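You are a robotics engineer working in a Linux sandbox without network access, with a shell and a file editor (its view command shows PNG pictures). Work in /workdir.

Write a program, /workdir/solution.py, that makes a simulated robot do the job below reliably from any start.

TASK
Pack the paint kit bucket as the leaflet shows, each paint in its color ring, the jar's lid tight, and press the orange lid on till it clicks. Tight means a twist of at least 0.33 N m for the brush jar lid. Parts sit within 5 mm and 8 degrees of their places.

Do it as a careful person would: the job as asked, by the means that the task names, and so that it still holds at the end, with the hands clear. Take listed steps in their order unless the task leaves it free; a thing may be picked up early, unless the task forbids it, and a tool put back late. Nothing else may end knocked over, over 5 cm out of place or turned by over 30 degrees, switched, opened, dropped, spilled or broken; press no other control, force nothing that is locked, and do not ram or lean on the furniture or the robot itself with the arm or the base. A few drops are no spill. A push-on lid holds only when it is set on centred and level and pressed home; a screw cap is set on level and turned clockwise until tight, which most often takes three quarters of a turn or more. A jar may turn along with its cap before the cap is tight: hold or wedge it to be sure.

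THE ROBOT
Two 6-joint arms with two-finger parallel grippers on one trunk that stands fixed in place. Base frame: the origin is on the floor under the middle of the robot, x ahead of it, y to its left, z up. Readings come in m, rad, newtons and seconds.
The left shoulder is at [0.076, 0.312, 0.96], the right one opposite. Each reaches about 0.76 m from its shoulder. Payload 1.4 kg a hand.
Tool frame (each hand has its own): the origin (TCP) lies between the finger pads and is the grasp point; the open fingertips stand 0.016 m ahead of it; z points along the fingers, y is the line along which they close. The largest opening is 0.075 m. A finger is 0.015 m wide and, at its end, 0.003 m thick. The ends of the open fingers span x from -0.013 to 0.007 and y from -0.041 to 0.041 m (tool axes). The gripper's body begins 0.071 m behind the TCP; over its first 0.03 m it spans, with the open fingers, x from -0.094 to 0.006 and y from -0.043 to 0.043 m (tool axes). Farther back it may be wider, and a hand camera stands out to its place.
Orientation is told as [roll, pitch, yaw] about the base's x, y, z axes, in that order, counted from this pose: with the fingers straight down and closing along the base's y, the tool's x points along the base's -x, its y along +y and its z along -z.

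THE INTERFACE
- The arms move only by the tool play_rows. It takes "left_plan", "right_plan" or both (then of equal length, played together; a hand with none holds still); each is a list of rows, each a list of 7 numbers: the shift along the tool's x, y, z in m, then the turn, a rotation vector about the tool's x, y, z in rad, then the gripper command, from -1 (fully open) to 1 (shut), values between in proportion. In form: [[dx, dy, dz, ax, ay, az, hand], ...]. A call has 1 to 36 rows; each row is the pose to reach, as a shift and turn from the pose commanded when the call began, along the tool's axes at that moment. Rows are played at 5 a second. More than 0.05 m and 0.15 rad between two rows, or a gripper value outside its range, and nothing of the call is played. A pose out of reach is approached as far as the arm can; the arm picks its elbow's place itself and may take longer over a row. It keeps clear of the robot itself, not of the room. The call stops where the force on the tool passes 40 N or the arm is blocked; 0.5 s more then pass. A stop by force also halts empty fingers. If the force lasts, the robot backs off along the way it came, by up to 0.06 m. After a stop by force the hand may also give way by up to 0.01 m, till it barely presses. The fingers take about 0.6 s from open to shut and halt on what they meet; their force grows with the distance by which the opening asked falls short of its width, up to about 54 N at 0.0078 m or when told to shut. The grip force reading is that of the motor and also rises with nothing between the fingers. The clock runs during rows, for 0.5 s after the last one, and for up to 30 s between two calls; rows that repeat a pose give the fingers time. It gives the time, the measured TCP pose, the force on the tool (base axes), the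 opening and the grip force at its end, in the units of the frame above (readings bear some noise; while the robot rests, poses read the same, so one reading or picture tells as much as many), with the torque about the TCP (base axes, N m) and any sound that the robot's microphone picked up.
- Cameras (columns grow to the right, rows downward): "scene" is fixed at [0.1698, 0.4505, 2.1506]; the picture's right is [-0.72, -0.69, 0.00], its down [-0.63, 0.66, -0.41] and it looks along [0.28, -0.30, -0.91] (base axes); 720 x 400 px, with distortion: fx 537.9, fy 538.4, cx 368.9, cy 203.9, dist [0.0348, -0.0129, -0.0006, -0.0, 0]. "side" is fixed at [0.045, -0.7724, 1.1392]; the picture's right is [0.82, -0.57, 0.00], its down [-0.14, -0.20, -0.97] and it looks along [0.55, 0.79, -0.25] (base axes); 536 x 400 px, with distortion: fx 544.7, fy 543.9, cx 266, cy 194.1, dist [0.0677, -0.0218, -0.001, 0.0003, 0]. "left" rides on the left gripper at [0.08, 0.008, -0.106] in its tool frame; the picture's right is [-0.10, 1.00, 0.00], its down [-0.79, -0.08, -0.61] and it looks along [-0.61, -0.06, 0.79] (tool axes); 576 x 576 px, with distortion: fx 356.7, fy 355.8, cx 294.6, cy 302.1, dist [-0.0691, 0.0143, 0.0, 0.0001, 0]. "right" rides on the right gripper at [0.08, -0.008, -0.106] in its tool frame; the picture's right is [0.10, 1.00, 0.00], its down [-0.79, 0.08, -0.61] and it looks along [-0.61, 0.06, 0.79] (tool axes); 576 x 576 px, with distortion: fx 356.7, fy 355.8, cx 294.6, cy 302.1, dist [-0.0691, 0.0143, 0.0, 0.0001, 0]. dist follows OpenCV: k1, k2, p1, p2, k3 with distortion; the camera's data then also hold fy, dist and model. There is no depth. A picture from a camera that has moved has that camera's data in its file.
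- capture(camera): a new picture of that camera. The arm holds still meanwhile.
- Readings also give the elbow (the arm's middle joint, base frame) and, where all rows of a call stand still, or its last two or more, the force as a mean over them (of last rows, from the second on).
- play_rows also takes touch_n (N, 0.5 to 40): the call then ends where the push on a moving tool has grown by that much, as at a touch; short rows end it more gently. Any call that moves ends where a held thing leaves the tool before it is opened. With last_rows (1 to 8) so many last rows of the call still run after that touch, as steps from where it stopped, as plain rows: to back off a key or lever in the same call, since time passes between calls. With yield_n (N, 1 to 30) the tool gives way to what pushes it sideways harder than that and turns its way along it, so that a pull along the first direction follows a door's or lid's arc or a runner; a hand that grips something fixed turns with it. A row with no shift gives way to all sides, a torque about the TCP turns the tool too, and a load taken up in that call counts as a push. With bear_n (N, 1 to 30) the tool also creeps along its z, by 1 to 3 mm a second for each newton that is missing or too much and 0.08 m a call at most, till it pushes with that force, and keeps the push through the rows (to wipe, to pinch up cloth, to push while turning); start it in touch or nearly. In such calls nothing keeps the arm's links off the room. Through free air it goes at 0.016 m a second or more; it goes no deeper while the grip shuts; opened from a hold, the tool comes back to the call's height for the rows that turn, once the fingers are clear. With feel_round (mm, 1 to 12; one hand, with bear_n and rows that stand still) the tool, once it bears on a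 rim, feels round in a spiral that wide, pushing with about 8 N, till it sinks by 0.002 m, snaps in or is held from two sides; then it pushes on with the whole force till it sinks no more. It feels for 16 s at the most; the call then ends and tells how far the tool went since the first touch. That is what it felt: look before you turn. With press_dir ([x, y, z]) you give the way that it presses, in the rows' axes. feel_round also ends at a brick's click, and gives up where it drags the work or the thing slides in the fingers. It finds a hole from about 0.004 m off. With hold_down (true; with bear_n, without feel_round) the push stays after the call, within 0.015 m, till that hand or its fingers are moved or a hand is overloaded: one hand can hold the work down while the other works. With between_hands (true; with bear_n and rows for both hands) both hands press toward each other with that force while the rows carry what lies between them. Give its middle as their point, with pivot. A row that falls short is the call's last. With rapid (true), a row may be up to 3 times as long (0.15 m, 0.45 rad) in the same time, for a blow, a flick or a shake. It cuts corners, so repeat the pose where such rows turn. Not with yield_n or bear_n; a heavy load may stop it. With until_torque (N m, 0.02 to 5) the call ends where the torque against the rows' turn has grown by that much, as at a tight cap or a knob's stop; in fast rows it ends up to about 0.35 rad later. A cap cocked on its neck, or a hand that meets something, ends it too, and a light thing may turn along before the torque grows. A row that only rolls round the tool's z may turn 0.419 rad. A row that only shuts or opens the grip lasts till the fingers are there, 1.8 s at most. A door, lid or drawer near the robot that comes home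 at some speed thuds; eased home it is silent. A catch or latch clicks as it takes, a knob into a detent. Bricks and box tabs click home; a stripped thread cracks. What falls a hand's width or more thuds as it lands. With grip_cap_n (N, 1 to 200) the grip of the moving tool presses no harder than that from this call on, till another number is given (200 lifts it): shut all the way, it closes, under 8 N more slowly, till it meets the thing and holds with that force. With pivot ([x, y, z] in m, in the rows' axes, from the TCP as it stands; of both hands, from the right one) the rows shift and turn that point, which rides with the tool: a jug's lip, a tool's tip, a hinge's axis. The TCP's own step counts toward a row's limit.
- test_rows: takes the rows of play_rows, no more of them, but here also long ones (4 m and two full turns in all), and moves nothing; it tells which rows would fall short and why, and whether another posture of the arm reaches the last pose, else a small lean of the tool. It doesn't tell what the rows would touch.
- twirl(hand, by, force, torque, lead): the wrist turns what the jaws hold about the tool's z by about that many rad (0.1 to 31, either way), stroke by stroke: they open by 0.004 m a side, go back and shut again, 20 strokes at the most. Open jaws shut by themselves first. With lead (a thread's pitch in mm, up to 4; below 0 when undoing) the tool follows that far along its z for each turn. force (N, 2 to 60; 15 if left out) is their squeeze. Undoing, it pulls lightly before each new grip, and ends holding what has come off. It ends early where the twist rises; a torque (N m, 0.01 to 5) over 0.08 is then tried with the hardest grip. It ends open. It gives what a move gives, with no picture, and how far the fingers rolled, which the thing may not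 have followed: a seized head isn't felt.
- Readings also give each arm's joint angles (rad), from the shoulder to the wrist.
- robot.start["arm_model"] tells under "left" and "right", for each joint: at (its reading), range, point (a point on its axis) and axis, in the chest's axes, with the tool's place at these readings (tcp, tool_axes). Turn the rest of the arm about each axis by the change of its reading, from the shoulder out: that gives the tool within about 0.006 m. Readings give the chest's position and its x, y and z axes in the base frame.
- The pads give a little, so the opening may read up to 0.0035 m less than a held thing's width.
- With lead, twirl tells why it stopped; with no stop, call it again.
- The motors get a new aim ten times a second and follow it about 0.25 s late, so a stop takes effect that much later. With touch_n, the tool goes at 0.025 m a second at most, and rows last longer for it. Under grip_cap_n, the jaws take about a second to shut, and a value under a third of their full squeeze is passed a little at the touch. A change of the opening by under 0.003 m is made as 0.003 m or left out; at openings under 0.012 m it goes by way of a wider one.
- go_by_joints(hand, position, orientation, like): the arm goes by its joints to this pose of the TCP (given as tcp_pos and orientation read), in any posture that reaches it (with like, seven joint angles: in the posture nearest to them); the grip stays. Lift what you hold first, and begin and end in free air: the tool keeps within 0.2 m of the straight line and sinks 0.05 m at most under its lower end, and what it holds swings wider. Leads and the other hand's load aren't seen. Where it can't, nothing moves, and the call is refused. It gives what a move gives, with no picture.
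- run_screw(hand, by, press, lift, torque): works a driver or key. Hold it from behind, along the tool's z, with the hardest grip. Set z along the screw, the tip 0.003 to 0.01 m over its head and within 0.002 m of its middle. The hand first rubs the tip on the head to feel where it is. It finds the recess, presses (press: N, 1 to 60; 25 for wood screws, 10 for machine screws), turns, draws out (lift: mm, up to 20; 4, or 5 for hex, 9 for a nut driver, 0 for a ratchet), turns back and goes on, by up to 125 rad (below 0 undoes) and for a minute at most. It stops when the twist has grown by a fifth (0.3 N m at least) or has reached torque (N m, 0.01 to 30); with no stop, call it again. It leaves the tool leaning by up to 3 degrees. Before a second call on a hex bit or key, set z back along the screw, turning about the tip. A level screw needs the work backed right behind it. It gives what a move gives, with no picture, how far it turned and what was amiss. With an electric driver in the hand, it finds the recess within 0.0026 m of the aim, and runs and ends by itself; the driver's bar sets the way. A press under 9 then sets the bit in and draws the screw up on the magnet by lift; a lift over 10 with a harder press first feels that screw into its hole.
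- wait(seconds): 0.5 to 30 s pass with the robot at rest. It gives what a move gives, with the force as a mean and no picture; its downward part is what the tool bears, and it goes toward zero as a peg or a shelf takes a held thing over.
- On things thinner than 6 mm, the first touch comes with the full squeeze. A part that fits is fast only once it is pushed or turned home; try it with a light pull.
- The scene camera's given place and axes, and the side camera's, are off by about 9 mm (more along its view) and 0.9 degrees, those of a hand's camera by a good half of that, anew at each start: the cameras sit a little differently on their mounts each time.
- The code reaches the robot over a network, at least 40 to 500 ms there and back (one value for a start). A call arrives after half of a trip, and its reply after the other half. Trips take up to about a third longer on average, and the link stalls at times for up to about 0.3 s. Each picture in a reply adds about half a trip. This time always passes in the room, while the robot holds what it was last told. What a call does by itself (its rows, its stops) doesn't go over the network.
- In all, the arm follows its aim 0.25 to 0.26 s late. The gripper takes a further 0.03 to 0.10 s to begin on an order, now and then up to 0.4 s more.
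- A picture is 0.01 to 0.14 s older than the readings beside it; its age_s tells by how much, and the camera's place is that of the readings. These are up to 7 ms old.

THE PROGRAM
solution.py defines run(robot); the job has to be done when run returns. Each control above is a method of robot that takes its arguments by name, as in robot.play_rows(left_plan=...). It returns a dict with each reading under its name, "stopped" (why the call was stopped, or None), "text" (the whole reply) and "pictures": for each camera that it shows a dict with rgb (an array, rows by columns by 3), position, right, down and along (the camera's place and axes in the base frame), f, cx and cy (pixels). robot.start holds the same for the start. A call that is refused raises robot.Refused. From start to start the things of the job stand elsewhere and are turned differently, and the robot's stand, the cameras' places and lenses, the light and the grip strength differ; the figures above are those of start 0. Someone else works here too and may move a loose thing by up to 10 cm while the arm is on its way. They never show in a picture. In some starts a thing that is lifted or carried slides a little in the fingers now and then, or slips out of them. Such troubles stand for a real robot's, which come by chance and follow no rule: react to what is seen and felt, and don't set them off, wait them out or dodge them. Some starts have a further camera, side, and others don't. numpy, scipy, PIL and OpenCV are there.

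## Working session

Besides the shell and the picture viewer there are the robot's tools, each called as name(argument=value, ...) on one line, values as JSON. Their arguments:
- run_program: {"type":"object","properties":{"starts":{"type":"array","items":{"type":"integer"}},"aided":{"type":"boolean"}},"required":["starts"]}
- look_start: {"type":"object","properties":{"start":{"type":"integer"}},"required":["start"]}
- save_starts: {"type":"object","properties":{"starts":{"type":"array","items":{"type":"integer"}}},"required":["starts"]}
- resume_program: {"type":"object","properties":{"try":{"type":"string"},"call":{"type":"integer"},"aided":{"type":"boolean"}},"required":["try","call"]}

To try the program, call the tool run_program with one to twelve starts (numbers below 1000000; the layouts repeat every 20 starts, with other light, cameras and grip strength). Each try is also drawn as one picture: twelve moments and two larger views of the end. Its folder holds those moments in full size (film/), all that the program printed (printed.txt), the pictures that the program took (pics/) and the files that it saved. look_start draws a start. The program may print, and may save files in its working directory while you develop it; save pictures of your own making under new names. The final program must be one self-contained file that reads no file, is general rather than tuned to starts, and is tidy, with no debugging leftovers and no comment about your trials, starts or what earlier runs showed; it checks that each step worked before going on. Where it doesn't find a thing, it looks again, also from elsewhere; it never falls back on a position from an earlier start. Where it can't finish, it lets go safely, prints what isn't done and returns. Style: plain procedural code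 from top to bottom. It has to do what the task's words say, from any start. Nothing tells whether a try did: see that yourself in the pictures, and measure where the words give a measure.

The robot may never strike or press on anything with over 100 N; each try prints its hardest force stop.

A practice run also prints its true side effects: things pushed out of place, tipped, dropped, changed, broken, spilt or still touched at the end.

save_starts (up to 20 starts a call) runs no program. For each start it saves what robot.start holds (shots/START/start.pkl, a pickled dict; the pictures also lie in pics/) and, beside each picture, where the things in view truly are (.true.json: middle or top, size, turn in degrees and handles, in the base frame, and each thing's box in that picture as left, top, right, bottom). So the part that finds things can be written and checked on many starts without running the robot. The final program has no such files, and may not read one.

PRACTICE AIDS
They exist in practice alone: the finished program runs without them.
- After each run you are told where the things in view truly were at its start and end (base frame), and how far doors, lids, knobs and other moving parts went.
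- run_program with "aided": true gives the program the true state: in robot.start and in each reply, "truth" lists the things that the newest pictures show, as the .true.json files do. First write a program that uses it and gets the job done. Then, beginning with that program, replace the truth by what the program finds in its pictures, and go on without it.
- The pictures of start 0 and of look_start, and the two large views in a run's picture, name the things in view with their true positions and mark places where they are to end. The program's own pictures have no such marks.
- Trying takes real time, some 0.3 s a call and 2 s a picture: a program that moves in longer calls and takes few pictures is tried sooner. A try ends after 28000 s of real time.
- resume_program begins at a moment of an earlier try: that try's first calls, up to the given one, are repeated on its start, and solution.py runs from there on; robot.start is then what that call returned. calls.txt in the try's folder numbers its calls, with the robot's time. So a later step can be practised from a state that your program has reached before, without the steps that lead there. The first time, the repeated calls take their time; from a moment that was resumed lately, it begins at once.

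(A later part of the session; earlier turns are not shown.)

```bash
cd /workdir && cat src/a_geom.py src/b_shapes.py src/c_state.py
```

```text
"""Packs the paint kit bucket in the order of its leaflet.

Every thing is a small model of prisms. Each picture is matched to the models' edges, and one Kalman filter
keeps the poses of the things together with the errors of the arms and cameras. The world frame is the base
frame lowered or raised so that the mat lies at z = 0.
"""
from types import SimpleNamespace as Record

import cv2
import numpy as np
from scipy.spatial import KDTree
from scipy.spatial.transform import Rotation

MM = 0.001
DEG = np.pi / 180
X, Y, Z = np.eye(3)
HANDS = ("left", "right")


# ---------------------------------------------------------------- frames

def frame(p=(0, 0, 0), R=np.eye(3)):
    p, R = np.asarray(p, float), np.asarray(R)
    T = np.zeros(np.broadcast_shapes(p.shape[:-1], R.shape[:-2]) + (4, 4))
    T[..., :3, :3], T[..., :3, 3], T[..., 3, 3] = R, p, 1
    return T


def turn(v):
    """Rotation matrices of rotation vectors."""
    v = np.array(v, float)
    return Rotation.from_rotvec(v.reshape(-1, 3)).as_matrix().reshape(v.shape + (3,))


def spin(axis, angle):
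    return frame(R=turn(np.multiply.outer(angle, axis)))


def rotvec(R):
    return Rotation.from_matrix(R[..., :3, :3].reshape(-1, 3, 3)).as_rotvec().reshape(R.shape[:-2] + (3,))


def inv(T):
    return np.linalg.inv(T)


def apply(T, P):
    if T.ndim == 2:
        return np.asarray(P) @ T[:3, :3].T + T[:3, 3]
    return np.asarray(P) @ np.swapaxes(T[..., :3, :3], -1, -2) + T[..., None, :3, 3]


def nudged(T, d):
    """T shifted by d[:3] and turned about its own origin by d[3:], both in the outer axes."""
    return frame(T[..., :3, 3] + d[..., :3], turn(d[..., 3:]) @ T[..., :3, :3])


def gap(A, B):
    """The nudge that takes A to B."""
    return np.concatenate([B[..., :3, 3] - A[..., :3, 3], rotvec(B @ inv(A))], -1)


def raised(T, dz):
    return frame(np.multiply.outer(dz, Z)) @ T


def norm(v):
    return np.linalg.norm(v, axis=-1)


def unit(v):
    return v / np.maximum(norm(v), 1e-12)[..., None]


def wrap(a, period=2 * np.pi):
    return (a + period / 2) % period - period / 2


def yaw_of(T):
    return np.arctan2(T[1, 0] - T[0, 1], T[0, 0] + T[1, 1])


def tilt_of(T):
    return np.arccos(np.clip(T[2, 2], -1, 1))


def between(a, b, n):
    """n even steps from a to b, without a."""
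    return a + np.multiply.outer(np.arange(1, n + 1) / n, np.subtract(b, a))
# ---------------------------------------------------------------- the parts of the kit (sizes in mm)

GREY, WHITE, BLACK = (125, 125, 125), (190, 189, 187), (45, 45, 48)
WOOD, SLATE, ORANGE, TEAL = (175, 145, 105), (80, 88, 97), (200, 100, 52), (62, 139, 149)
PAINTS = dict(yellow=(180, 155, 52), orange=(195, 104, 45), red=(175, 56, 53),
              purple=(98, 66, 135), blue=(57, 92, 168), green=(62, 114, 69))
HOLES = dict(jar=(-36, -68, 22.3), varnish=(38, -68, 19.3),
             yellow=(-39, -23, 16.3), orange=(-39, 23, 16.3), red=(-39, 69, 16.3),
             purple=(39, -23, 16.3), blue=(39, 23, 16.3), green=(39, 69, 16.3))
LYING = frame((0, 0, 8 * MM), turn(-X * np.pi / 2))


def solid(colour, hx, hy, r, z0, z1, x=0, y=0, holes=(), T=np.eye(4), edges="tbs"):
    """An upright prism over a rounded rectangle. edges names its visible outlines: top, bottom, sides."""
    hx, hy, r, z0, z1, x, y = np.array([hx, hy, r, z0, z1, x, y]) * MM
    a = np.linspace(0, 2 * np.pi, 24, endpoint=False)
    n = np.c_[np.cos(a), np.sin(a), 0 * a]
    d = np.abs(n[:, 0]) * (hx - r) + np.abs(n[:, 1]) * (hy - r) + r + n[:, 0] * x + n[:, 1] * y
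    return Record(colour=np.array(colour, float), half=np.array([hx, hy]), r=r, z0=z0, z1=z1, mid=np.array([x, y]),
                  holes=holes, edges=edges, T=T, normals=np.r_[n, [Z, -Z]], offsets=np.r_[d, z1, -z0])


def disc(colour, r, z0, z1, x=0, y=0, **more):
    return solid(colour, r, r, r, z0, z1, x, y, **more)


def kit_shapes():
    """The solids of each thing, about the middle of its foot, with y along its length."""
    def bore(name, edges):
        x, y, r = HOLES[name]
        return disc((95, 75, 55), r, 4, 200, x, y, edges=edges)

    def well(edges):
        return solid(WHITE, 70, 100.5, 22, 4, 200, edges=edges)

    def mouth(edges):
        return disc((52, 64, 72), 17.6, 3, 200, edges=edges)

    shade = np.multiply(SLATE, 0.7)
    shapes = dict(
        mat=[solid(GREY, 191, 440.4, 0, -3, 0, edges="t")],
        lid=[solid(ORANGE, 84, 114, 35.5, 0, 14.6), solid(ORANGE, 7, 44.7, 3, 14.6, 39)],
        caddy=[solid(WOOD, 66, 96, 20.5, 0, 28.5, holes=[bore(n, "" if n in PAINTS else "t") for n in HOLES]),
               solid(WOOD, 5.1, 40, 3.2, 28.5, 84),
               *[disc(c, 21.5, 28.5, 28.9, *HOLES[n][:2], holes=[bore(n, "t")], edges="t") for n, c in PAINTS.items()]],
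        tray=[solid(SLATE, 74.5, 104.5, 27, 0, 12,
                    holes=[*[solid(shade, 15.6, 77.6, 0, 3, 200, x, edges="t") for x in (-46, 46)],
                           *[disc(shade, 17.7, 3, 200, 0, y, edges="t") for y in (-66, 66)]]),
              solid(SLATE, 4.4, 27.8, 1, 12, 34)],
        bucket=[solid(WHITE, 79.2, 109.7, 31, 92, 135.5, edges="ts",
                      holes=[solid(WHITE, 76.6, 107.1, 28.5, 98.5, 200, edges="t"), well("")]),
                solid(WHITE, 72, 102.5, 24, 0, 98.5, holes=[well("tb")], edges="bs")],
        cap=[disc(TEAL, 22.5, 0, 15, edges="bs"), disc(TEAL, 22, 15, 16, edges="t")])
    for k in "12":
        shapes["brush " + k] = [disc(WOOD, 7.9, -75.3, 25.5, T=LYING), solid(BLACK, 13, 8, 1, 25.5, 63, T=LYING, edges="bs"),
                                solid(BLACK, 13, 1.2, 1, 63, 75, T=LYING, edges="t")]
    for k in "12":
        shapes["dauber " + k] = [disc((180, 164, 85), 16, 0, 12), disc(WOOD, 7, 12, 30)]
    for name, c in reversed(PAINTS.items()):
        shapes[name] = [disc(np.multiply(c, 0.7), 15, 0, 14.4, edges="bs"), disc(WHITE, 15, 14.4, 39.4),
                        disc(c, 15, 39.4, 56, edges="s"), disc(c, 13, 56, 82, edges="ts")]
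    shapes["varnish"] = [disc(WHITE, 18, 0, 12, edges="bs"), disc(BLACK, 18, 12, 15.2, edges="tb"),
                         disc(WHITE, 18, 15.2, 39, edges="s"), disc(BLACK, 18, 39, 43.3, edges="tb"),
                         disc(WHITE, 18, 43.3, 59, edges="s"), disc(WHITE, 16, 59, 61.5, edges=""), disc(BLACK, 16, 61.5, 82)]
    shapes["jar"] = [disc((88, 106, 116), 21, 0, 62, holes=[mouth("")], edges="bs"),
                     disc((135, 165, 190), 19.4, 62, 76, holes=[mouth("t")], edges="ts")]
    return shapes


def outline(s, step):
    """Points round a solid's cross-section, with their outward normals."""
    core = s.half - s.r
    P, N = [], []
    for k, corner in enumerate([(1, 1), (-1, 1), (-1, -1), (1, -1)]):
        if s.r > 2 * MM:
            m = max(1, round(s.r * np.pi / 2 / step))
            a = (k + (np.arange(m) + 0.5) / m) * np.pi / 2
            N.append(np.c_[np.cos(a), np.sin(a)])
            P.append(corner * core + s.r * N[-1])
        m = int(2 * core[k % 2] / step)
        n = np.array([np.cos((k + 1) * np.pi / 2), np.sin((k + 1) * np.pi / 2)])
        t = ((np.arange(m) + 0.5) / max(m, 1) * 2 - 1) * core[k % 2]
        N.append(np.tile(n, (m, 1)))
        P.append(n * s.half + t[:, None] * [-n[1], n[0]])
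    return np.concatenate(P) + s.mid, np.concatenate(N)


def skin_of(shape):
    """Points spread over a thing's sides."""
    P = []
    for s in shape:
        ring = outline(s, min(12 * MM, s.half.min()))[0] if s.z1 - s.z0 > MM else np.zeros((0, 2))
        for z in np.linspace(s.z0, s.z1, 2 + int((s.z1 - s.z0) / 0.03)):
            P.append(apply(s.T, np.c_[ring, np.full(len(ring), z)]))
    return np.concatenate(P)


def outside(s, x, y, z):
    """How far points lie outside a solid; negative inside."""
    u, v = np.abs(x - s.mid[0]) - (s.half[0] - s.r), np.abs(y - s.mid[1]) - (s.half[1] - s.r)
    side = np.sqrt(np.maximum(u, 0) ** 2 + np.maximum(v, 0) ** 2) + np.minimum(np.maximum(u, v), 0) - s.r
    ends = np.maximum(s.z0 - z, z - s.z1)
    d = np.sqrt(np.maximum(side, 0) ** 2 + np.maximum(ends, 0) ** 2) + np.minimum(np.maximum(side, ends), 0)
    for hole in s.holes:
        d = np.maximum(d, -outside(hole, x, y, z))
    return d


def room(things, P, far=0.04):
    """How far points P (..., 3) lie from the nearest of these things, up to far."""
    points = np.ascontiguousarray(P.reshape(-1, 3).T)
    d = np.full(points.shape[1], far)
    for t in things:
        skin = apply(t.T, t.skin)
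        low, high = skin.min(0) - far, skin.max(0) + far
        k = np.flatnonzero((points[1] > low[1]) & (points[1] < high[1]) & (points[2] < high[2]))
        k = k[(points[0, k] > low[0]) & (points[0, k] < high[0])]
        for s in t.shape if len(k) else ():
            T = inv(t.T @ s.T)
            d[k] = np.minimum(d[k], outside(s, *(T[:3, :3] @ points[:, k] + T[:3, 3:])))
    return d.reshape(P.shape[:-1])


def span(s, eye, D):
    """Where rays enter and leave a solid, and the normals that face them there."""
    slope = D @ s.normals.T
    t = (s.offsets - s.normals @ eye) / np.where(np.abs(slope) < 1e-9, 1e-9, slope)
    near, far = np.where(slope < 0, t, -9.0), np.where(slope < 0, 9.0, t)
    return near.max(1), far.min(1), s.normals[near.argmax(1)], -s.normals[far.argmin(1)]


def cast(things, eye, D):
    """Distance, expected colour and owner of what unit rays D from the eye meet first."""
    depth, owner = np.full(len(D), 9.0), np.full(len(D), -1)
    colour = np.tile([110.0, 135.0, 118.0] if any(t.name == "mat" for t in things) else np.array(GREY, float), (len(D), 1))
    for index, thing in enumerate(things):
        for s in thing.shape:
            T = thing.T @ s.T
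            origin, along = apply(inv(T), eye), D @ T[:3, :3]
            mid, size = np.r_[s.mid, (s.z0 + s.z1) / 2] - origin, norm(np.r_[s.half, (s.z1 - s.z0) / 2])
            k = np.flatnonzero((mid @ mid - (along @ mid) ** 2 < size ** 2) & (along @ mid > -size))
            if not len(k):
                continue
            t0, t1, n, _ = span(s, origin, along[k])
            c = np.tile(s.colour, (len(k), 1))
            for hole in s.holes:
                h0, h1, _, wall = span(hole, origin, along[k])
                m = (h0 <= t0 + 1e-6) & (h1 > t0)
                t0[m], n[m], c[m] = h1[m], wall[m], hole.colour
            m = (t0 < t1) & (t0 > 0) & (t0 < depth[k])
            light = 0.72 + 0.28 * (n[m] @ T[2, :3])
            depth[k[m]], colour[k[m]], owner[k[m]] = t0[m], c[m] * light[:, None], index
    return depth, colour, owner


def edges_of(thing, eye, step):
    """Points and tangents, in the thing's own frame, of the edges that may show from the eye."""
    P, D = [], []
    for s in thing.shape:
        e = apply(inv(thing.T @ s.T), eye)[:2]
        points, tangents = [np.zeros((0, 3))], [np.zeros((0, 3))]
        for part in (s, *s.holes):
            p, n = outline(part, step)
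            for letter, z in (("t", min(part.z1, s.z1)), ("b", part.z0)):
                if letter in part.edges:
                    points.append(np.c_[p, np.full(len(p), z)])
                    tangents.append(np.c_[-n[:, 1], n[:, 0], np.zeros(len(p))])
            corners = np.array([(1, 1), (-1, 1), (-1, -1), (1, -1)]) * (part.half - part.r) + part.mid
            v, ahead = corners - e, np.arctan2(*(part.mid - e)[::-1])
            for side in (1, -1) if "s" in part.edges and norm(v).min() > part.r * 1.05 else ():
                a = wrap(np.arctan2(v[:, 1], v[:, 0]) - ahead) + side * np.arcsin(part.r / norm(v))
                i = np.argmax(side * a)
                q = corners[i] + side * part.r * np.array([-np.sin(a[i] + ahead), np.cos(a[i] + ahead)])
                m = max(1, int((part.z1 - part.z0) / step))
                points.append(np.c_[np.tile(q, (m, 1)), part.z0 + (np.arange(m) + 0.5) / m * (part.z1 - part.z0)])
                tangents.append(np.tile(Z, (m, 1)))
        P.append(apply(s.T, np.concatenate(points)))
        D.append(np.concatenate(tangents) @ s.T[:3, :3].T)
    return np.concatenate(P), np.concatenate(D)
# ---------------------------------------------------------------- the arms' model

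JOINTS = [0, 1, 3, 4, 5, 6]
DOWN = frame(R=np.diag([-1.0, 1.0, -1.0]))
PLAY = np.array([7, 24, 13, 9, 11, 10]) * 1e-3
STIFFNESS = np.array([80, 80, 80, 10, 10, 10])


def new_arm(start, hand):
    model, chest = start["arm_model"][hand], np.array(start["chest position"])
    arm = Record(name=hand, zero=np.array(model["at"])[JOINTS], limits=np.array(model["range"])[JOINTS],
                 points=np.array(model["point"])[JOINTS] + chest, axes=unit(np.array(model["axis"])[JOINTS]),
                 tool=frame(model["tcp"] + chest, turn(rotvec(np.transpose(model["tool_axes"])))))
    arm.limits[2, 0] = 0.42
    arm.skews = np.cross(np.eye(3), arm.axes[:, None])
    arm.q, arm.aim = arm.zero.copy(), arm.zero.copy()
    arm.way, arm.side, arm.strain = np.zeros((3, 6))
    arm.opening, arm.grip, arm.holds, arm.mount_support = start[hand + "_opening"], -1.0, None, 0.0
    arm.watches = False
    picture = start["pictures"][hand]
    arm.given_mount = arm.mount = inv(tool_reading(start, hand)) @ camera_frame(picture)
    return arm


def tool_reading(reply, hand):
    return frame(reply[hand + "_tcp_pos"], Rotation.from_euler("xyz", reply[hand + "_orientation"]).as_matrix()) @ DOWN


def chain(arm, q):
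    """The tool's pose, and each joint's point and axis, for joint angles q (..., 6)."""
    R, t = np.tile(np.eye(3), q.shape[:-1] + (1, 1)), np.zeros(q.shape[:-1] + (3,))
    points, axes = [], []
    for j, K in enumerate(arm.skews):
        points.append(R @ arm.points[j] + t)
        axes.append(R @ arm.axes[j])
        a = (q[..., j] - arm.zero[j])[..., None, None]
        R = R @ (np.eye(3) + np.sin(a) * K + (1 - np.cos(a)) * K @ K)
        t = points[-1] - R @ arm.points[j]
    return frame(t, R) @ arm.tool, np.stack(points, -2), np.stack(axes, -2)


def solve(arm, goal, near=None):
    """Joint angles for tool poses as the motors read them, and their least distance from a joint's limit."""
    goal = goal.reshape(-1, 4, 4)
    if near is None:
        bearing = np.arctan2(*(goal[:, :2, 3] - arm.points[0, :2]).T[::-1])
        q = np.tile([0, 0.7, 1.0, 1.0, np.pi / 2, 0], (len(goal), 1))
        q[:, [0, 5]] = np.c_[bearing, wrap(bearing - np.arctan2(-goal[:, 0, 1], goal[:, 1, 1]))] * arm.axes[0, 2]
    else:
        q = near + np.zeros((len(goal), 6))
    for _ in range(16):
        T, points, axes = chain(arm, q)
        miss = gap(T, goal) * [1, 1, 1, 0.2, 0.2, 0.2]
        if np.abs(miss).max() < 1e-6:
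            break
        J = np.concatenate([np.cross(axes, T[:, None, :3, 3] - points), 0.2 * axes], -1)
        step = (J @ np.linalg.solve(np.swapaxes(J, 1, 2) @ J + 2e-5 * np.eye(6), miss[..., None]))[..., 0]
        q = q + step / np.maximum(1, np.abs(step).max(1) / 0.4)[:, None]
        q[:, 2] = np.maximum(q[:, 2], 0.2)
    margin = np.minimum(q - arm.limits[:, 0], arm.limits[:, 1] - q).min(1)
    return q, np.where(norm(miss) < MM, margin, -1)


def bends(arm, q, way):
    """What each joint's true angle depends on: a constant, the weight that it bears and the way it last turned."""
    T, points, axes = chain(arm, q)
    masses = [(points[..., 1, :] + points[..., 2, :]) / 2, (points[..., 2, :] + points[..., 3, :]) / 2,
              points[..., 4, :], points[..., 5, :], T[..., :3, :] @ [-0.04, 0, -0.09, 1]]
    torque = 0
    for k, (p, weight) in enumerate(zip(masses, (14, 10, 4.5, 3.5, 6.5))):
        torque = torque + (np.cross(p[..., None, :] - points, -weight * Z) * axes).sum(-1) * (np.arange(6) <= k + 1)
    return np.stack([np.ones_like(q), torque, way + 0 * q], -2)


# ---------------------------------------------------------------- what is known, and how well

ON_MAT = np.array([1, 1, 0.04, 0.15, 0.15, 12])
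IN_HAND = np.array([1.5, 0.3, 1.5, 8, 25, 8])
IN_SEAT = np.array([1.2, 1.2, 0.4, 12, 12, 24])
SHAKE = np.array([1, 1, 1, 4, 4, 4]) * 1e-3


def add_slot(w, spread, mean=0.0):
    """Appends unknowns to the filter and returns their indices."""
    slot = len(w.x) + np.arange(len(spread))
    w.x = np.r_[w.x, mean + np.zeros(len(spread))]
    w.P = np.pad(w.P, (0, len(spread)))
    w.P[slot, slot] = np.square(spread)
    return slot


def new_world(robot):
    start = robot.start
    w = Record(robot=robot, x=np.zeros(0), P=np.zeros((0, 0)), level=0.75, arms={}, cameras={}, things={},
               random=np.random.default_rng(0), reply=start, clicks=0)
    w.base = add_slot(w, [0, 0, 0.04, 0.002, 0.002, 0])
    for hand in HANDS:
        arm = w.arms[hand] = new_arm(start, hand)
        arm.joint_slot = add_slot(w, np.array([[10, 15, 15, 35, 35, 35], [0, 2, 3, 10, 8, 8], [1.5, 1, 1, 2, 2, 2]]).ravel() * 1e-3,
                                  np.r_[np.zeros(12), -3, -0.7, -0.7, -2, -2.5, -2.5] * 1e-3)
        arm.slots = [add_slot(w, [0.003] * 3 + [0.006] * 3) for _ in range(2)] + [add_slot(w, SHAKE)]
    for name, picture in start["pictures"].items():
        if name not in HANDS:
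            w.cameras[name] = Record(local=camera_frame(picture), slot=add_slot(w, [0.012] * 3 + [0.016] * 3))
    for name, shape in kit_shapes().items():
        skin = skin_of(shape)
        w.things[name] = Record(name=name, shape=shape, skin=skin, low=skin.min(0), high=skin.max(0), parent=None,
                                local=np.eye(4), T=np.eye(4), slot=add_slot(w, np.zeros(6)), known=False, doubted=False)
    refresh(w, w.x)
    return w


def follow(node, local, slot, x):
    """A frame that rides on another: its pose, and how its twist depends on the unknowns."""
    T, G = node[0] @ nudged(local, x[slot]), node[1].copy()
    R = node[0][:3, :3]
    G[:3, slot[:3]] += R
    G[3:, slot[3:]] += R
    G[:3, slot[3:]] += np.cross(T[:3, 3], R.T).T
    return T, G


def node_of(w, name, x):
    """Pose and twist dependence of the world (None), the base, a hand, a fixed camera or a thing."""
    if name is None:
        return np.eye(4), np.zeros((6, len(x)))
    if name == "base":
        return follow(node_of(w, None, x), frame(-w.level * Z), w.base, x)
    if name in w.cameras:
        return follow(node_of(w, "base", x), w.cameras[name].local, w.cameras[name].slot, x)
    if name in w.things:
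        thing = w.things[name]
        return follow(node_of(w, thing.parent, x), thing.local, thing.slot, x)
    arm, base = w.arms[name], node_of(w, "base", x)
    factors = bends(arm, arm.q, arm.way)
    T, points, axes = chain(arm, arm.q + (factors * x[arm.joint_slot].reshape(3, 6)).sum(0))
    node = follow(base, T, arm.slots[0], x)
    node[1][:, arm.joint_slot] += np.tile(np.c_[np.cross(apply(base[0], points), axes), axes].T, 3) * factors.ravel()
    for slot in arm.slots[1:]:
        node = follow(node, np.eye(4), slot, x)
    return node


def refresh(w, x):
    """Brings the poses of the hands and things in line with the unknowns x."""
    for name, item in (*w.arms.items(), *w.things.items()):
        item.T, item.G = node_of(w, name, x)


def true_tool(w, arm, q):
    """Where the tool truly is at the readings q (..., 6)."""
    q = q + (bends(arm, q, arm.way) * w.x[arm.joint_slot].reshape(3, 6)).sum(-2)
    inner = nudged(np.eye(4), w.x[arm.slots[1]]) @ nudged(np.eye(4), w.x[arm.slots[2]])
    return node_of(w, "base", w.x)[0] @ nudged(chain(arm, q)[0], w.x[arm.slots[0]]) @ inner


def reach(w, arm, T, near=None):
    """The readings at which the tool truly is at the poses T, and their margin to the joints' limits."""
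    inner = nudged(np.eye(4), w.x[arm.slots[1]]) @ nudged(np.eye(4), w.x[arm.slots[2]])
    q, margin = solve(arm, nudged(inv(node_of(w, "base", w.x)[0]) @ T @ inv(inner), -w.x[arm.slots[0]]), near)
    error, reading = w.x[arm.joint_slot].reshape(3, 6), q
    for _ in range(2):
        reading = q - (bends(arm, reading, arm.way) * error).sum(-2)
    return reading, np.minimum(margin, np.minimum(reading - arm.limits[:, 0], arm.limits[:, 1] - reading).min(1))


def loosen(w, slot, spread):
    w.P[slot, slot] += np.square(spread)


def put(w, name, parent, T, spread):
    """Takes a thing to be at T, give or take spread (mm, mrad; in the parent's axes), riding on the parent."""
    thing = w.things[name]
    thing.parent, thing.local = parent, inv(node_of(w, parent, w.x)[0]) @ T
    thing.known, thing.doubted = True, False
    w.x[thing.slot], w.P[thing.slot, :], w.P[:, thing.slot] = 0, 0, 0
    loosen(w, thing.slot, np.multiply(spread, 1e-3))
    refresh(w, w.x)


def touches(w, name, parent, height):
    """Takes in that a thing's foot is at this height in the frame of the parent, as felt."""
    T, G = node_of(w, parent, w.x)
    foot, twist = w.things[name].T[:3, 3], w.things[name].G - G
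    J = np.r_[Z, np.cross(foot, Z)] @ twist
    gain = w.P @ J / (J @ w.P @ J + MM ** 2)
    w.x, w.P = w.x + gain * (height - apply(inv(T), foot)[2]), w.P - np.outer(gain, J @ w.P)
    refresh(w, w.x)


def known(w, but=()):
    return [t for t in w.things.values() if t.known and t.name not in but]


def family(w, name):
    """A thing and all that rides on it."""
    return [name] + [n for t in w.things.values() if t.parent == name for n in family(w, t.name)]
```

```bash
cd /workdir && cat src/d_sight.py
```

```text
# ---------------------------------------------------------------- pictures

FINGER = np.array([(-42.5, 1.3, -31.1), (-16.5, -0.2, -0.9), (-4.2, -0.1, 13.4), (5.8, 0, 13.7),
                   (7.3, 2.2, 13.3), (8, 6.6, -15), (8.7, 20.8, -50.9)]) * MM
FINGER_ROOT = np.array([(-66, 2, -57), (8.7, 24, -58), (8.7, 26, -72), (8.7, 2, -72), (-66, 2, -72)]) * MM
BODY = np.array([[(x, y, z) for x in xs for y in (-half, half) for z in zs]
                 for xs, half, zs in (((-90, 10), 62, (-70, -100)), ((-90, 10), 45, (-100, -260)), ((0, 100), 28, (-90, -150)))]) * MM


def camera_frame(picture):
    return frame(picture["position"], turn(rotvec(np.c_[picture["right"], picture["down"], picture["along"]])))


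def project(pic, C, P):
    """Pixels of points P for the picture's lens standing at C."""
    Q = ((P - C[:3, 3]) @ C[:3, :3]).astype(P.dtype)
    z = np.maximum(Q[..., 2], 1e-3)
    x, y = Q[..., 0] / z, Q[..., 1] / z
    k1, k2, p1, p2 = pic.dist[:4].tolist()
    r = np.minimum(x * x + y * y, 2.0)
    g = 1 + k1 * r + k2 * r * r
    return np.stack([x * g + 2 * p1 * x * y + p2 * (r + 2 * x * x),
                     y * g + 2 * p2 * x * y + p1 * (r + 2 * y * y)], -1) * np.diag(pic.K)[:2] + pic.K[:2, 2]


def rays(pic, C, uv):
    xy = cv2.undistortPoints(uv.reshape(-1, 1, 2), pic.K, pic.dist)[:, 0]
    return unit(np.c_[xy, np.ones(len(xy))]) @ C[:3, :3].T


def sample(image, uv):
    flat = np.asarray(uv, np.float32).reshape(len(uv), -1, 2)
    return cv2.remap(image, flat, None, cv2.INTER_LINEAR, borderMode=cv2.BORDER_REPLICATE).reshape(uv.shape[:-1] + image.shape[2:])


def tone(rgb):
    """Log brightness and two log colour ratios: steps in them do not depend on exposure or colour cast."""
    g = np.log(np.asarray(rgb, np.float32) + 10)
    return np.stack([0.7 * g.mean(-1), g[..., 0] - g[..., 1], (g[..., 0] + g[..., 1]) / 2 - g[..., 2]], -1)


def on_fingers(P, opening):
    """Points given for one finger, with y from its pad outward, placed on both."""
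    return [(P + Y * opening / 2) * [1, side, 1] for side in (1, -1)]


def prepare(w, camera, picture):
    """A picture made ready for matching, with the grippers masked out."""
    image = cv2.GaussianBlur(picture["rgb"].astype(np.float32), (0, 0), 0.6)
    pic = Record(camera=camera, image=image, tones={}, dist=np.array(picture.get("dist", np.zeros(5)), float),
                 K=np.array([[picture["f"], 0, picture["cx"]], [0, picture.get("fy", picture["f"]), picture["cy"]], [0, 0, 1]]))
    clear = np.zeros(image.shape[:2], np.uint8)
    clear[1:-1, 1:-1] = 1
    if camera in HANDS and w.arms[camera].mount_support < 0.85 and w.arms[camera].opening > 0.07:
        find_mount(w.arms[camera], pic)
    pic.C = camera_node(w, camera, w.x)[0]
    for arm in w.arms.values():
        for part in (*on_fingers(np.r_[FINGER, FINGER_ROOT], arm.opening), *(BODY[:1] if camera == arm.name else BODY)):
            P = apply(arm.T, part)
            if ((P - pic.C[:3, 3]) @ pic.C[:3, 2]).min() > (-1 if camera == arm.name else 0.05):
                cv2.fillConvexPoly(clear, cv2.convexHull(project(pic, pic.C, P).round().astype(np.int32)), 0)
    pic.clear = cv2.erode(clear, np.ones((7, 7), np.uint8)).astype(np.float32)
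    return pic


def find_mount(arm, pic):
    """Finds where a hand's camera truly sits from the outline of the open fingers."""
    corners = [between(a, b, 2 * n)[::2] for a, b, n in zip(FINGER, FINGER[1:], (10, 8, 4, 1, 8, 16))]
    tangent = np.concatenate([np.tile(b - a, (len(c), 1)) for a, b, c in zip(FINGER, FINGER[1:], corners)])
    P, D = np.concatenate(on_fingers(np.concatenate(corners), arm.opening)), np.r_[tangent, tangent * [-1, 1, -1]]
    along = unit(project(pic, arm.given_mount, P + 1e-3 * D) - project(pic, arm.given_mount, P))
    n, grey = np.c_[along[:, 1], -along[:, 0]], pic.image.mean(-1)
    shifts = np.mgrid[-18:19:1.5, -12:13:1.5, -18:19:1.5].reshape(3, -1).T * MM
    uv = project(pic, arm.given_mount, P - shifts[:, None])
    rise = np.clip(np.log((sample(grey, uv + 3 * n) + 10) / (sample(grey, uv - 3 * n) + 10)), -0.2, 0.5)
    d = np.r_[shifts[rise.mean(1).argmax()], 0, 0, 0]
    prior = np.diag(1 / np.square([0.006] * 3 + [0.004] * 3))
    for width in (5, 3, 2, 2):
        uv, s = project(pic, nudged(arm.given_mount, d), P), np.arange(-width - 1, width + 1.1, 0.5)
        line = sample(grey, uv[:, None] + s[:, None] * n[:, None])
        slope = line[:, 2:] - line[:, :-2]
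        offset = s[1:-1][slope.argmax(1)]
        weight = np.clip((slope.max(1) - 2) / 4, 0, 1) / (1 + (2 * offset / width) ** 2)
        J = np.stack([((project(pic, nudged(arm.given_mount, d + e), P) - uv) * n).sum(1) / 1e-5 for e in np.eye(6) * 1e-5], 1)
        d = d + np.linalg.solve((J.T * weight) @ J + prior, (J.T * weight) @ offset - prior @ d)
    if weight.mean() > arm.mount_support:
        arm.mount, arm.mount_support = nudged(arm.given_mount, d), weight.mean()


def camera_node(w, camera, x):
    T, G = node_of(w, camera, x)
    return (T @ w.arms[camera].mount if camera in HANDS else T), G


def visible_edges(pic, C, things, among, count=None):
    """Edge points of things that should show among the others, each with the step in tone expected across it."""
    eye, found = C[:3, 3], []
    for thing in things:
        pitch = np.clip(norm(thing.T[:3, 3] - eye) / pic.K[0, 0] * 3, 3 * MM, 5 * MM) * (1 + 5 * thing.high[1])
        local, tangent = edges_of(thing, eye, pitch)
        P = apply(thing.T, local)
        uv = project(pic, C, P)
        k = np.flatnonzero(((P - eye) @ C[:3, 2] > 0.03) & (sample(pic.clear, uv) > 0.99))
        along = unit(project(pic, C, P[k] + 1e-4 * tangent[k] @ thing.T[:3, :3].T) - uv[k])
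        found.append((np.full(len(k), [t.name for t in among].index(thing.name)), local[k], P[k], uv[k], along[:, ::-1] * [-1, 1]))
    who, local, P, uv, n = (np.concatenate(column) for column in zip(*found))
    k, step, owner = np.zeros(0, int), np.zeros((0, 3)), np.zeros((2, 0))
    if len(who):
        hits = cast(among, eye, rays(pic, C, np.r_[uv + 0.8 * n, uv - 0.8 * n]))
        depth, colour, owner = (a.reshape(2, len(who), *a.shape[1:]) for a in hits)
        step, beyond = tone(colour[0]) - tone(colour[1]), depth - norm(P - eye)
        k = np.flatnonzero((beyond.min(0) > -0.012) & (np.abs(beyond).min(0) < 0.012) & (owner == who).any(0) & (norm(step) > 0.06))
    if count and len(k) > count:
        k = k[np.linspace(0, len(k) - 1, count).astype(int)]
    names = np.array([t.name for t in among])
    return Record(who=names[who[k]], local=local[k], P=P[k], n=n[k], step=step[k], backed=owner.min(0)[k] >= 0)


def likeness(pic, C, P, edges, width):
    """For each set of places P (sets, points, 3) of the edge points, how well the picture agrees, up to 1."""
    if width not in pic.tones:
        pic.tones[width] = tone(cv2.GaussianBlur(pic.image, (0, 0), 0.4 * width))
    uv, n, step = project(pic, C, P.astype(np.float32)), edges.n, edges.step.astype(np.float32)
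    seen = sample(pic.tones[width], uv + width * n) - sample(pic.tones[width], uv - width * n)
    like = 2 * np.einsum("spc,pc->sp", seen, step) / (np.einsum("spc,spc->sp", seen, seen) + (step ** 2).sum(-1) + 0.02)
    return (like * sample(pic.clear, uv)).mean(1)


def best_twist(w, pic, C, edges, spread):
    """The small motion of some edge points, drawn from a covariance of twists, that suits the picture best."""
    values, vectors = np.linalg.eigh(spread)
    root, P = vectors * np.sqrt(np.maximum(values, 0)), edges.P
    stray = max(norm(project(pic, C, P + t[:3] + np.cross(t[3:], P)) - project(pic, C, P)).mean() for t in root.T)
    best, scale = np.zeros(6), 1.2
    while stray * scale > 1.5:
        draws = np.r_[[best], best + scale * w.random.normal(size=(1500 if stray * scale > 6 else 300, 6))]
        twists = draws @ root.T
        moved = apply(frame(twists[:, :3], np.eye(3) + np.cross(np.eye(3), twists[:, None, 3:])), P)
        width = 8 if stray * scale > 20 else 4 if stray * scale > 6 else 2
        best = draws[(likeness(pic, C, moved, edges, width) - 0.002 * (draws ** 2).sum(1)).argmax()]
        scale *= 0.4
    return root @ best


def find_edges(pic, uv, n, step, width):
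    """For each point the offset along n of the edge most like the expected one, and how sure that is.

    Shade can make the brighter side the darker one, so such an edge counts too, though less.
    """
    s = np.arange(-width - 2, width + 2.1)
    line = uv[:, None] + s[:, None] * n[:, None]
    rgb = sum(sample(pic.image, line + k * n[:, None, ::-1] * [-1, 1]) for k in (-1.5, 0, 1.5)) / 3
    tones = tone(rgb)
    seen, raw = tones[:, 2:] - tones[:, :-2], norm(rgb[:, 2:] - rgb[:, :-2])
    size = norm(seen)
    like, shaded = (np.clip(((unit(seen) * unit(step * sign)[:, None]).sum(-1) - 0.3) / 0.6, 0, 1) for sign in (1, [-1, 1, 1]))
    peak = np.pad((raw[:, 1:-1] >= raw[:, :-2]) & (raw[:, 1:-1] > raw[:, 2:]), ((0, 0), (1, 1)))
    wanted = np.clip(0.3 * norm(step), 0.04, 0.25)[:, None]
    score = peak * np.maximum(like, 0.7 * shaded) * size ** 2 / (size ** 2 + wanted ** 2) * (sample(pic.clear, line[:, 1:-1]) > 0.99)
    i = np.clip((score * np.exp(-0.5 * (s[1:-1] / (0.8 * width)) ** 2)).argmax(1), 1, raw.shape[1] - 2)
    k = np.arange(len(uv))
    a, b, c = raw[k, i - 1], raw[k, i], raw[k, i + 1]
    return s[1:-1][i] + np.clip(0.5 * (a - c) / np.minimum(a - 2 * b + c, -1e-6), -0.5, 0.5), score[k, i]


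def rough_fit(w, pic):
    """A first guess of the unknowns: the camera is lined up with the scene, then each unsure thing by itself."""
    x, things = w.x.copy(), known(w)
    C, view = camera_node(w, pic.camera, x)
    standing = [t for t in things if t.parent not in HANDS]
    edges = visible_edges(pic, C, standing, things, 250)
    if len(edges.who) > 20:
        G = np.mean([w.things[name].G for name in edges.who], 0) - view
        spread = G @ w.P @ G.T
        x += w.P @ G.T @ np.linalg.solve(spread + 1e-10 * np.eye(6), best_twist(w, pic, C, edges, spread))
    for thing in things:
        own = w.P[np.ix_(thing.slot, thing.slot)]
        if np.trace(own[:3, :3]) > (1.5 * MM) ** 2:
            refresh(w, x)
            C, G = camera_node(w, pic.camera, x)[0], thing.G[:, thing.slot]
            edges = visible_edges(pic, C, [thing], things, 80)
            if len(edges.who) > 12:
                x[thing.slot] += np.linalg.solve(G, best_twist(w, pic, C, edges, G @ own @ G.T))
    return x


def fit(w, pic):
    """Updates the filter from a picture. Returns the share of each thing's edges that was found, and their number."""
    x, things, widths = rough_fit(w, pic), known(w), (6, 4, 3, 2, 2) if pic.camera in HANDS else (3, 2, 2)
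    for i, width in enumerate(widths):
        refresh(w, x)
        C, view = camera_node(w, pic.camera, x)
        if i % 2 == 0:
            edges = visible_edges(pic, C, things, things)
        H, pull, support = np.zeros_like(w.P), np.zeros(len(x)), {}
        for name in np.unique(edges.who):
            k, thing = edges.who == name, w.things[name]
            P, n = apply(thing.T, edges.local[k]), edges.n[k]
            uv = project(pic, C, P)
            offset, sure = find_edges(pic, uv, n, edges.step[k], width)
            weight = sure / (1 + (offset / (0.4 * width)) ** 2)
            found = (sure > 0.3) & (np.abs(offset) < 0.6 * width)
            count = np.where(found | edges.backed[k], 1, 0.2).sum()
            support[name] = found.sum() / count, round(count)
            weight *= np.clip((support[name][0] - 0.25) / 0.2, 0, 1) / (1 + weight.sum() / 60)
            g = np.stack([((project(pic, C, P + e) - uv) * n).sum(1) / 1e-5 for e in np.eye(3) * 1e-5], 1)
            J, G = np.c_[g, np.cross(P, g)] / 0.8, thing.G - view
            H += G.T @ ((J.T * weight) @ J) @ G
            pull += G.T @ ((J.T * weight) @ offset) / 0.8
        after = np.linalg.solve(np.eye(len(x)) + w.P @ H, w.P)
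        x = w.x + after @ (pull + H @ (x - w.x))
    w.x, w.P, pic.C = x, (after + after.T) / 2, camera_node(w, pic.camera, x)[0]
    refresh(w, x)
    return support


def take_picture(w, camera):
    return prepare(w, camera, w.robot.capture(camera=camera)["pictures"][camera])


def leeway(thing):
    """How a thing is apt to shift, per unit of shift: in the fingers, in its seat or on the mat."""
    if thing.parent in HANDS:
        return np.array([1, 0.1, 1, 3, 20, 3])
    return np.array([1, 1, 1, 12, 12, 12]) * (0.4 if thing.name in PAINTS else 1) if thing.parent else ON_MAT


def matched(support, names):
    """The share of these things' edges that was found."""
    shares, counts = np.array([support[name] for name in names if name in support] + [(0, 1)]).T
    return np.average(shares, weights=counts)


def look(w, camera):
    """Takes a picture and learns from it. What fits badly is given more freedom in a second go."""
    if camera in HANDS:
        loosen(w, w.arms[camera].slots[2], 0.25 * SHAKE)
    for thing in known(w):
        loosen(w, thing.slot, leeway(thing) * (0.7 if thing.parent in HANDS else 0.1) * MM)
    pic, before = take_picture(w, camera), (w.x.copy(), w.P.copy())
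    pic.support = fit(w, pic)
    poor = [name for name, (share, count) in pic.support.items() if share < 0.4 and count > 15 and name != "mat"]
    if poor:
        first = w.x, w.P, pic.C
        w.x, w.P = before
        for name in poor:
            loosen(w, w.things[name].slot, leeway(w.things[name]) * 5 * MM)
        if camera in HANDS and matched(pic.support, w.things) < 0.45:
            loosen(w, w.arms[camera].slots[2], 3 * SHAKE)
        refresh(w, w.x)
        second = fit(w, pic)
        if any(matched(second, [name]) > 0.5 for name in poor) and matched(second, w.things) > matched(pic.support, w.things):
            pic.support = second
        else:
            w.x, w.P, pic.C = first
            refresh(w, w.x)
    return pic


# ---------------------------------------------------------------- searching for things

TURNS = {"mat": 2, "lid": 2, "tray": 2, "bucket": 2, "caddy": 1, "brush 1": 1, "brush 2": 1}


def symmetry(name):
    """In how many turns about its upright axis a thing looks the same; 24 stands for round."""
    return TURNS.get(name, 24)


def grey_of(w, pic, C):
    """The tone that the grey mat has in this picture."""
    mat = w.things["mat"]
    P = np.mgrid[-0.18:0.18:0.01, -0.43:0.43:0.01, 0:1].reshape(3, -1).T
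    P = apply(mat.T, P) if mat.known else P + [0.58, 0, 0]
    uv = project(pic, C, P[room(known(w, ["mat"]), P) > 0.01])
    uv = uv[sample(pic.clear, uv) > 0.99]
    return np.median(tone(sample(pic.image, uv) if len(uv) > 50 else pic.image.reshape(-1, 3)), 0)


def patches(pic, C, thing, others=()):
    """Points on and closely round a thing, with the tones that they should have with the thing and without it."""
    uv = project(pic, C, apply(thing.T, thing.skin))
    low, high = np.clip([uv.min(0), uv.max(0)], 0, pic.clear.shape[::-1])
    rim = 0.1 * (high - low).min() + 1
    pitch = np.sqrt(np.prod(high - low + 2 * rim) / (400 if others else 110))
    uv = np.stack(np.meshgrid(*[np.arange(a - rim, b + rim, pitch) for a, b in zip(low, high)]), -1).reshape(-1, 2)
    D = rays(pic, C, uv)
    depth, colour, _ = cast([thing], C[:3, 3], D)
    behind, backdrop, _ = cast(others, C[:3, 3], D)
    own = depth < behind
    glossy = [np.hypot(colour, gloss * (colour.max(1, keepdims=True) > 70)) for gloss in (0, 60, 100)]
    return Record(P=C[:3, 3] + D * np.where(own, depth, -C[2, 3] / np.minimum(D[:, 2], -0.05))[:, None], own=own,
                  present=tone(np.where(own[:, None], glossy, backdrop)) - tone(GREY), absent=tone([backdrop]) - tone(GREY))


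def presence(pic, C, P, patch, grey):
    """For each set of places P (sets, points, 3) of the patches, how much better the colours fit with the thing: -1 to 1."""
    uv = project(pic, C, P.astype(np.float32))
    seen, clear = tone(sample(pic.image, uv)) - grey, sample(pic.clear, uv)
    weight = np.where(patch.own, 1, 0.3)
    without, within = ((((seen - model[:, None]) ** 2 @ [0.5, 1, 1]).min(0) * clear + 0.01) @ weight
                       for model in (patch.absent, patch.present))
    return (without - within) / (without + within)


def vacant(w, name, P, need=0.01):
    """Whether no other thing stands on the points P of the mat."""
    return room(known(w, ["mat", *family(w, name)]), P * [1, 1, 0] + 6 * MM * Z) > need


def search(w, pic, name, centre, radius, rest=np.eye(4)):
    """The pose on the mat, within a radius (x, y) of a centre, in which a thing suits the picture best, and how well."""
    probe, C = Record(**vars(w.things[name])), pic.C
    size = norm(np.ptp(apply(rest, probe.skin), axis=0)[:2]) / 2
    pixel = norm(np.r_[centre, 0] - C[:3, 3]) / pic.K[0, 0]
    pitch = 4 * MM if size < 0.06 else 6 * MM if size < 0.2 else 10 * MM
    width = max(1.5, round(0.8 * pitch / pixel))
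    period = 2 * np.pi / (symmetry(name) if rest[2, 2] > 0.9 else 1)
    yaws = np.arange(0, period, 2 * pitch / size) if period > 1 else [0.0]
    tiles = np.ceil(2 * np.array(radius) / (min(60 * pixel, 0.2) * (1 if size < 0.045 else 3)))
    anchors = [c + (np.arange(m) + 0.5 - m / 2) * 2 * r / m for c, r, m in zip(centre, radius, tiles)]
    shifts = np.stack(np.meshgrid(*[np.arange(-r, r, pitch) for r in radius / tiles], [0]), -1).reshape(-1, 3)
    others, grey, found = known(w, family(w, name)), grey_of(w, pic, C), []
    for anchor in np.stack(np.meshgrid(*anchors, [0]), -1).reshape(-1, 3):
        free = shifts[vacant(w, name, anchor + shifts)]
        for yaw in yaws if len(free) else ():
            probe.T = frame(anchor) @ spin(Z, yaw) @ rest
            edges = visible_edges(pic, C, [probe], [probe], 40 if size < 0.06 else 70)
            if len(edges.who) > 12:
                like = likeness(pic, C, edges.P + free[:, None], edges, width)
                k, patch = np.argsort(-like)[:40], patches(pic, C, probe)
                like = like[k] + presence(pic, C, patch.P + free[k, None], patch, grey) * (name != "mat")
                rival = np.where(norm(free[k] - free[k[like.argmax()]]) > 0.02, like, -9).argmax()
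                found += [(like[i], frame(free[k[i]]) @ probe.T) for i in {like.argmax(), rival}]
    best = -9, None
    for _, probe.T in sorted(found, key=lambda f: -f[0])[:10]:
        edges = visible_edges(pic, C, [probe], [probe, *others], 120)
        if len(edges.who) > 12:
            G = follow((np.eye(4), np.zeros((6, 6))), probe.T, np.arange(6), np.zeros(6))[1] * [1, 1, 0, 0, 0, 1 / size] * pitch
            twist = best_twist(w, pic, C, edges, G @ G.T)
            probe.T = nudged(probe.T, np.r_[twist[:3] + np.cross(twist[3:], probe.T[:3, 3]), twist[3:]])
            in_view = sample(pic.clear, project(pic, C, apply(probe.T, probe.skin))).mean()
            best = max(best, (min(1, in_view / 0.7) * agreement(pic, C, probe, others, grey), probe.T), key=lambda f: f[0])
    return best


def agreement(pic, C, thing, others, grey):
    """How well a thing's edges and colours show in a picture: near 0 if it isn't there, over 1 if it plainly is."""
    edges, patch = visible_edges(pic, C, [thing], [thing, *others], 150), patches(pic, C, thing, others)
    if len(edges.who) < 12:
        return 0.0
    offset, sure = find_edges(pic, project(pic, C, edges.P), edges.n, edges.step, 2)
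    share = (sure / (1 + (offset / 1.5) ** 4)).mean()
    return 2 * share if thing.name in ("mat", "bucket") else share + presence(pic, C, patch.P[None], patch, grey)[0]
```

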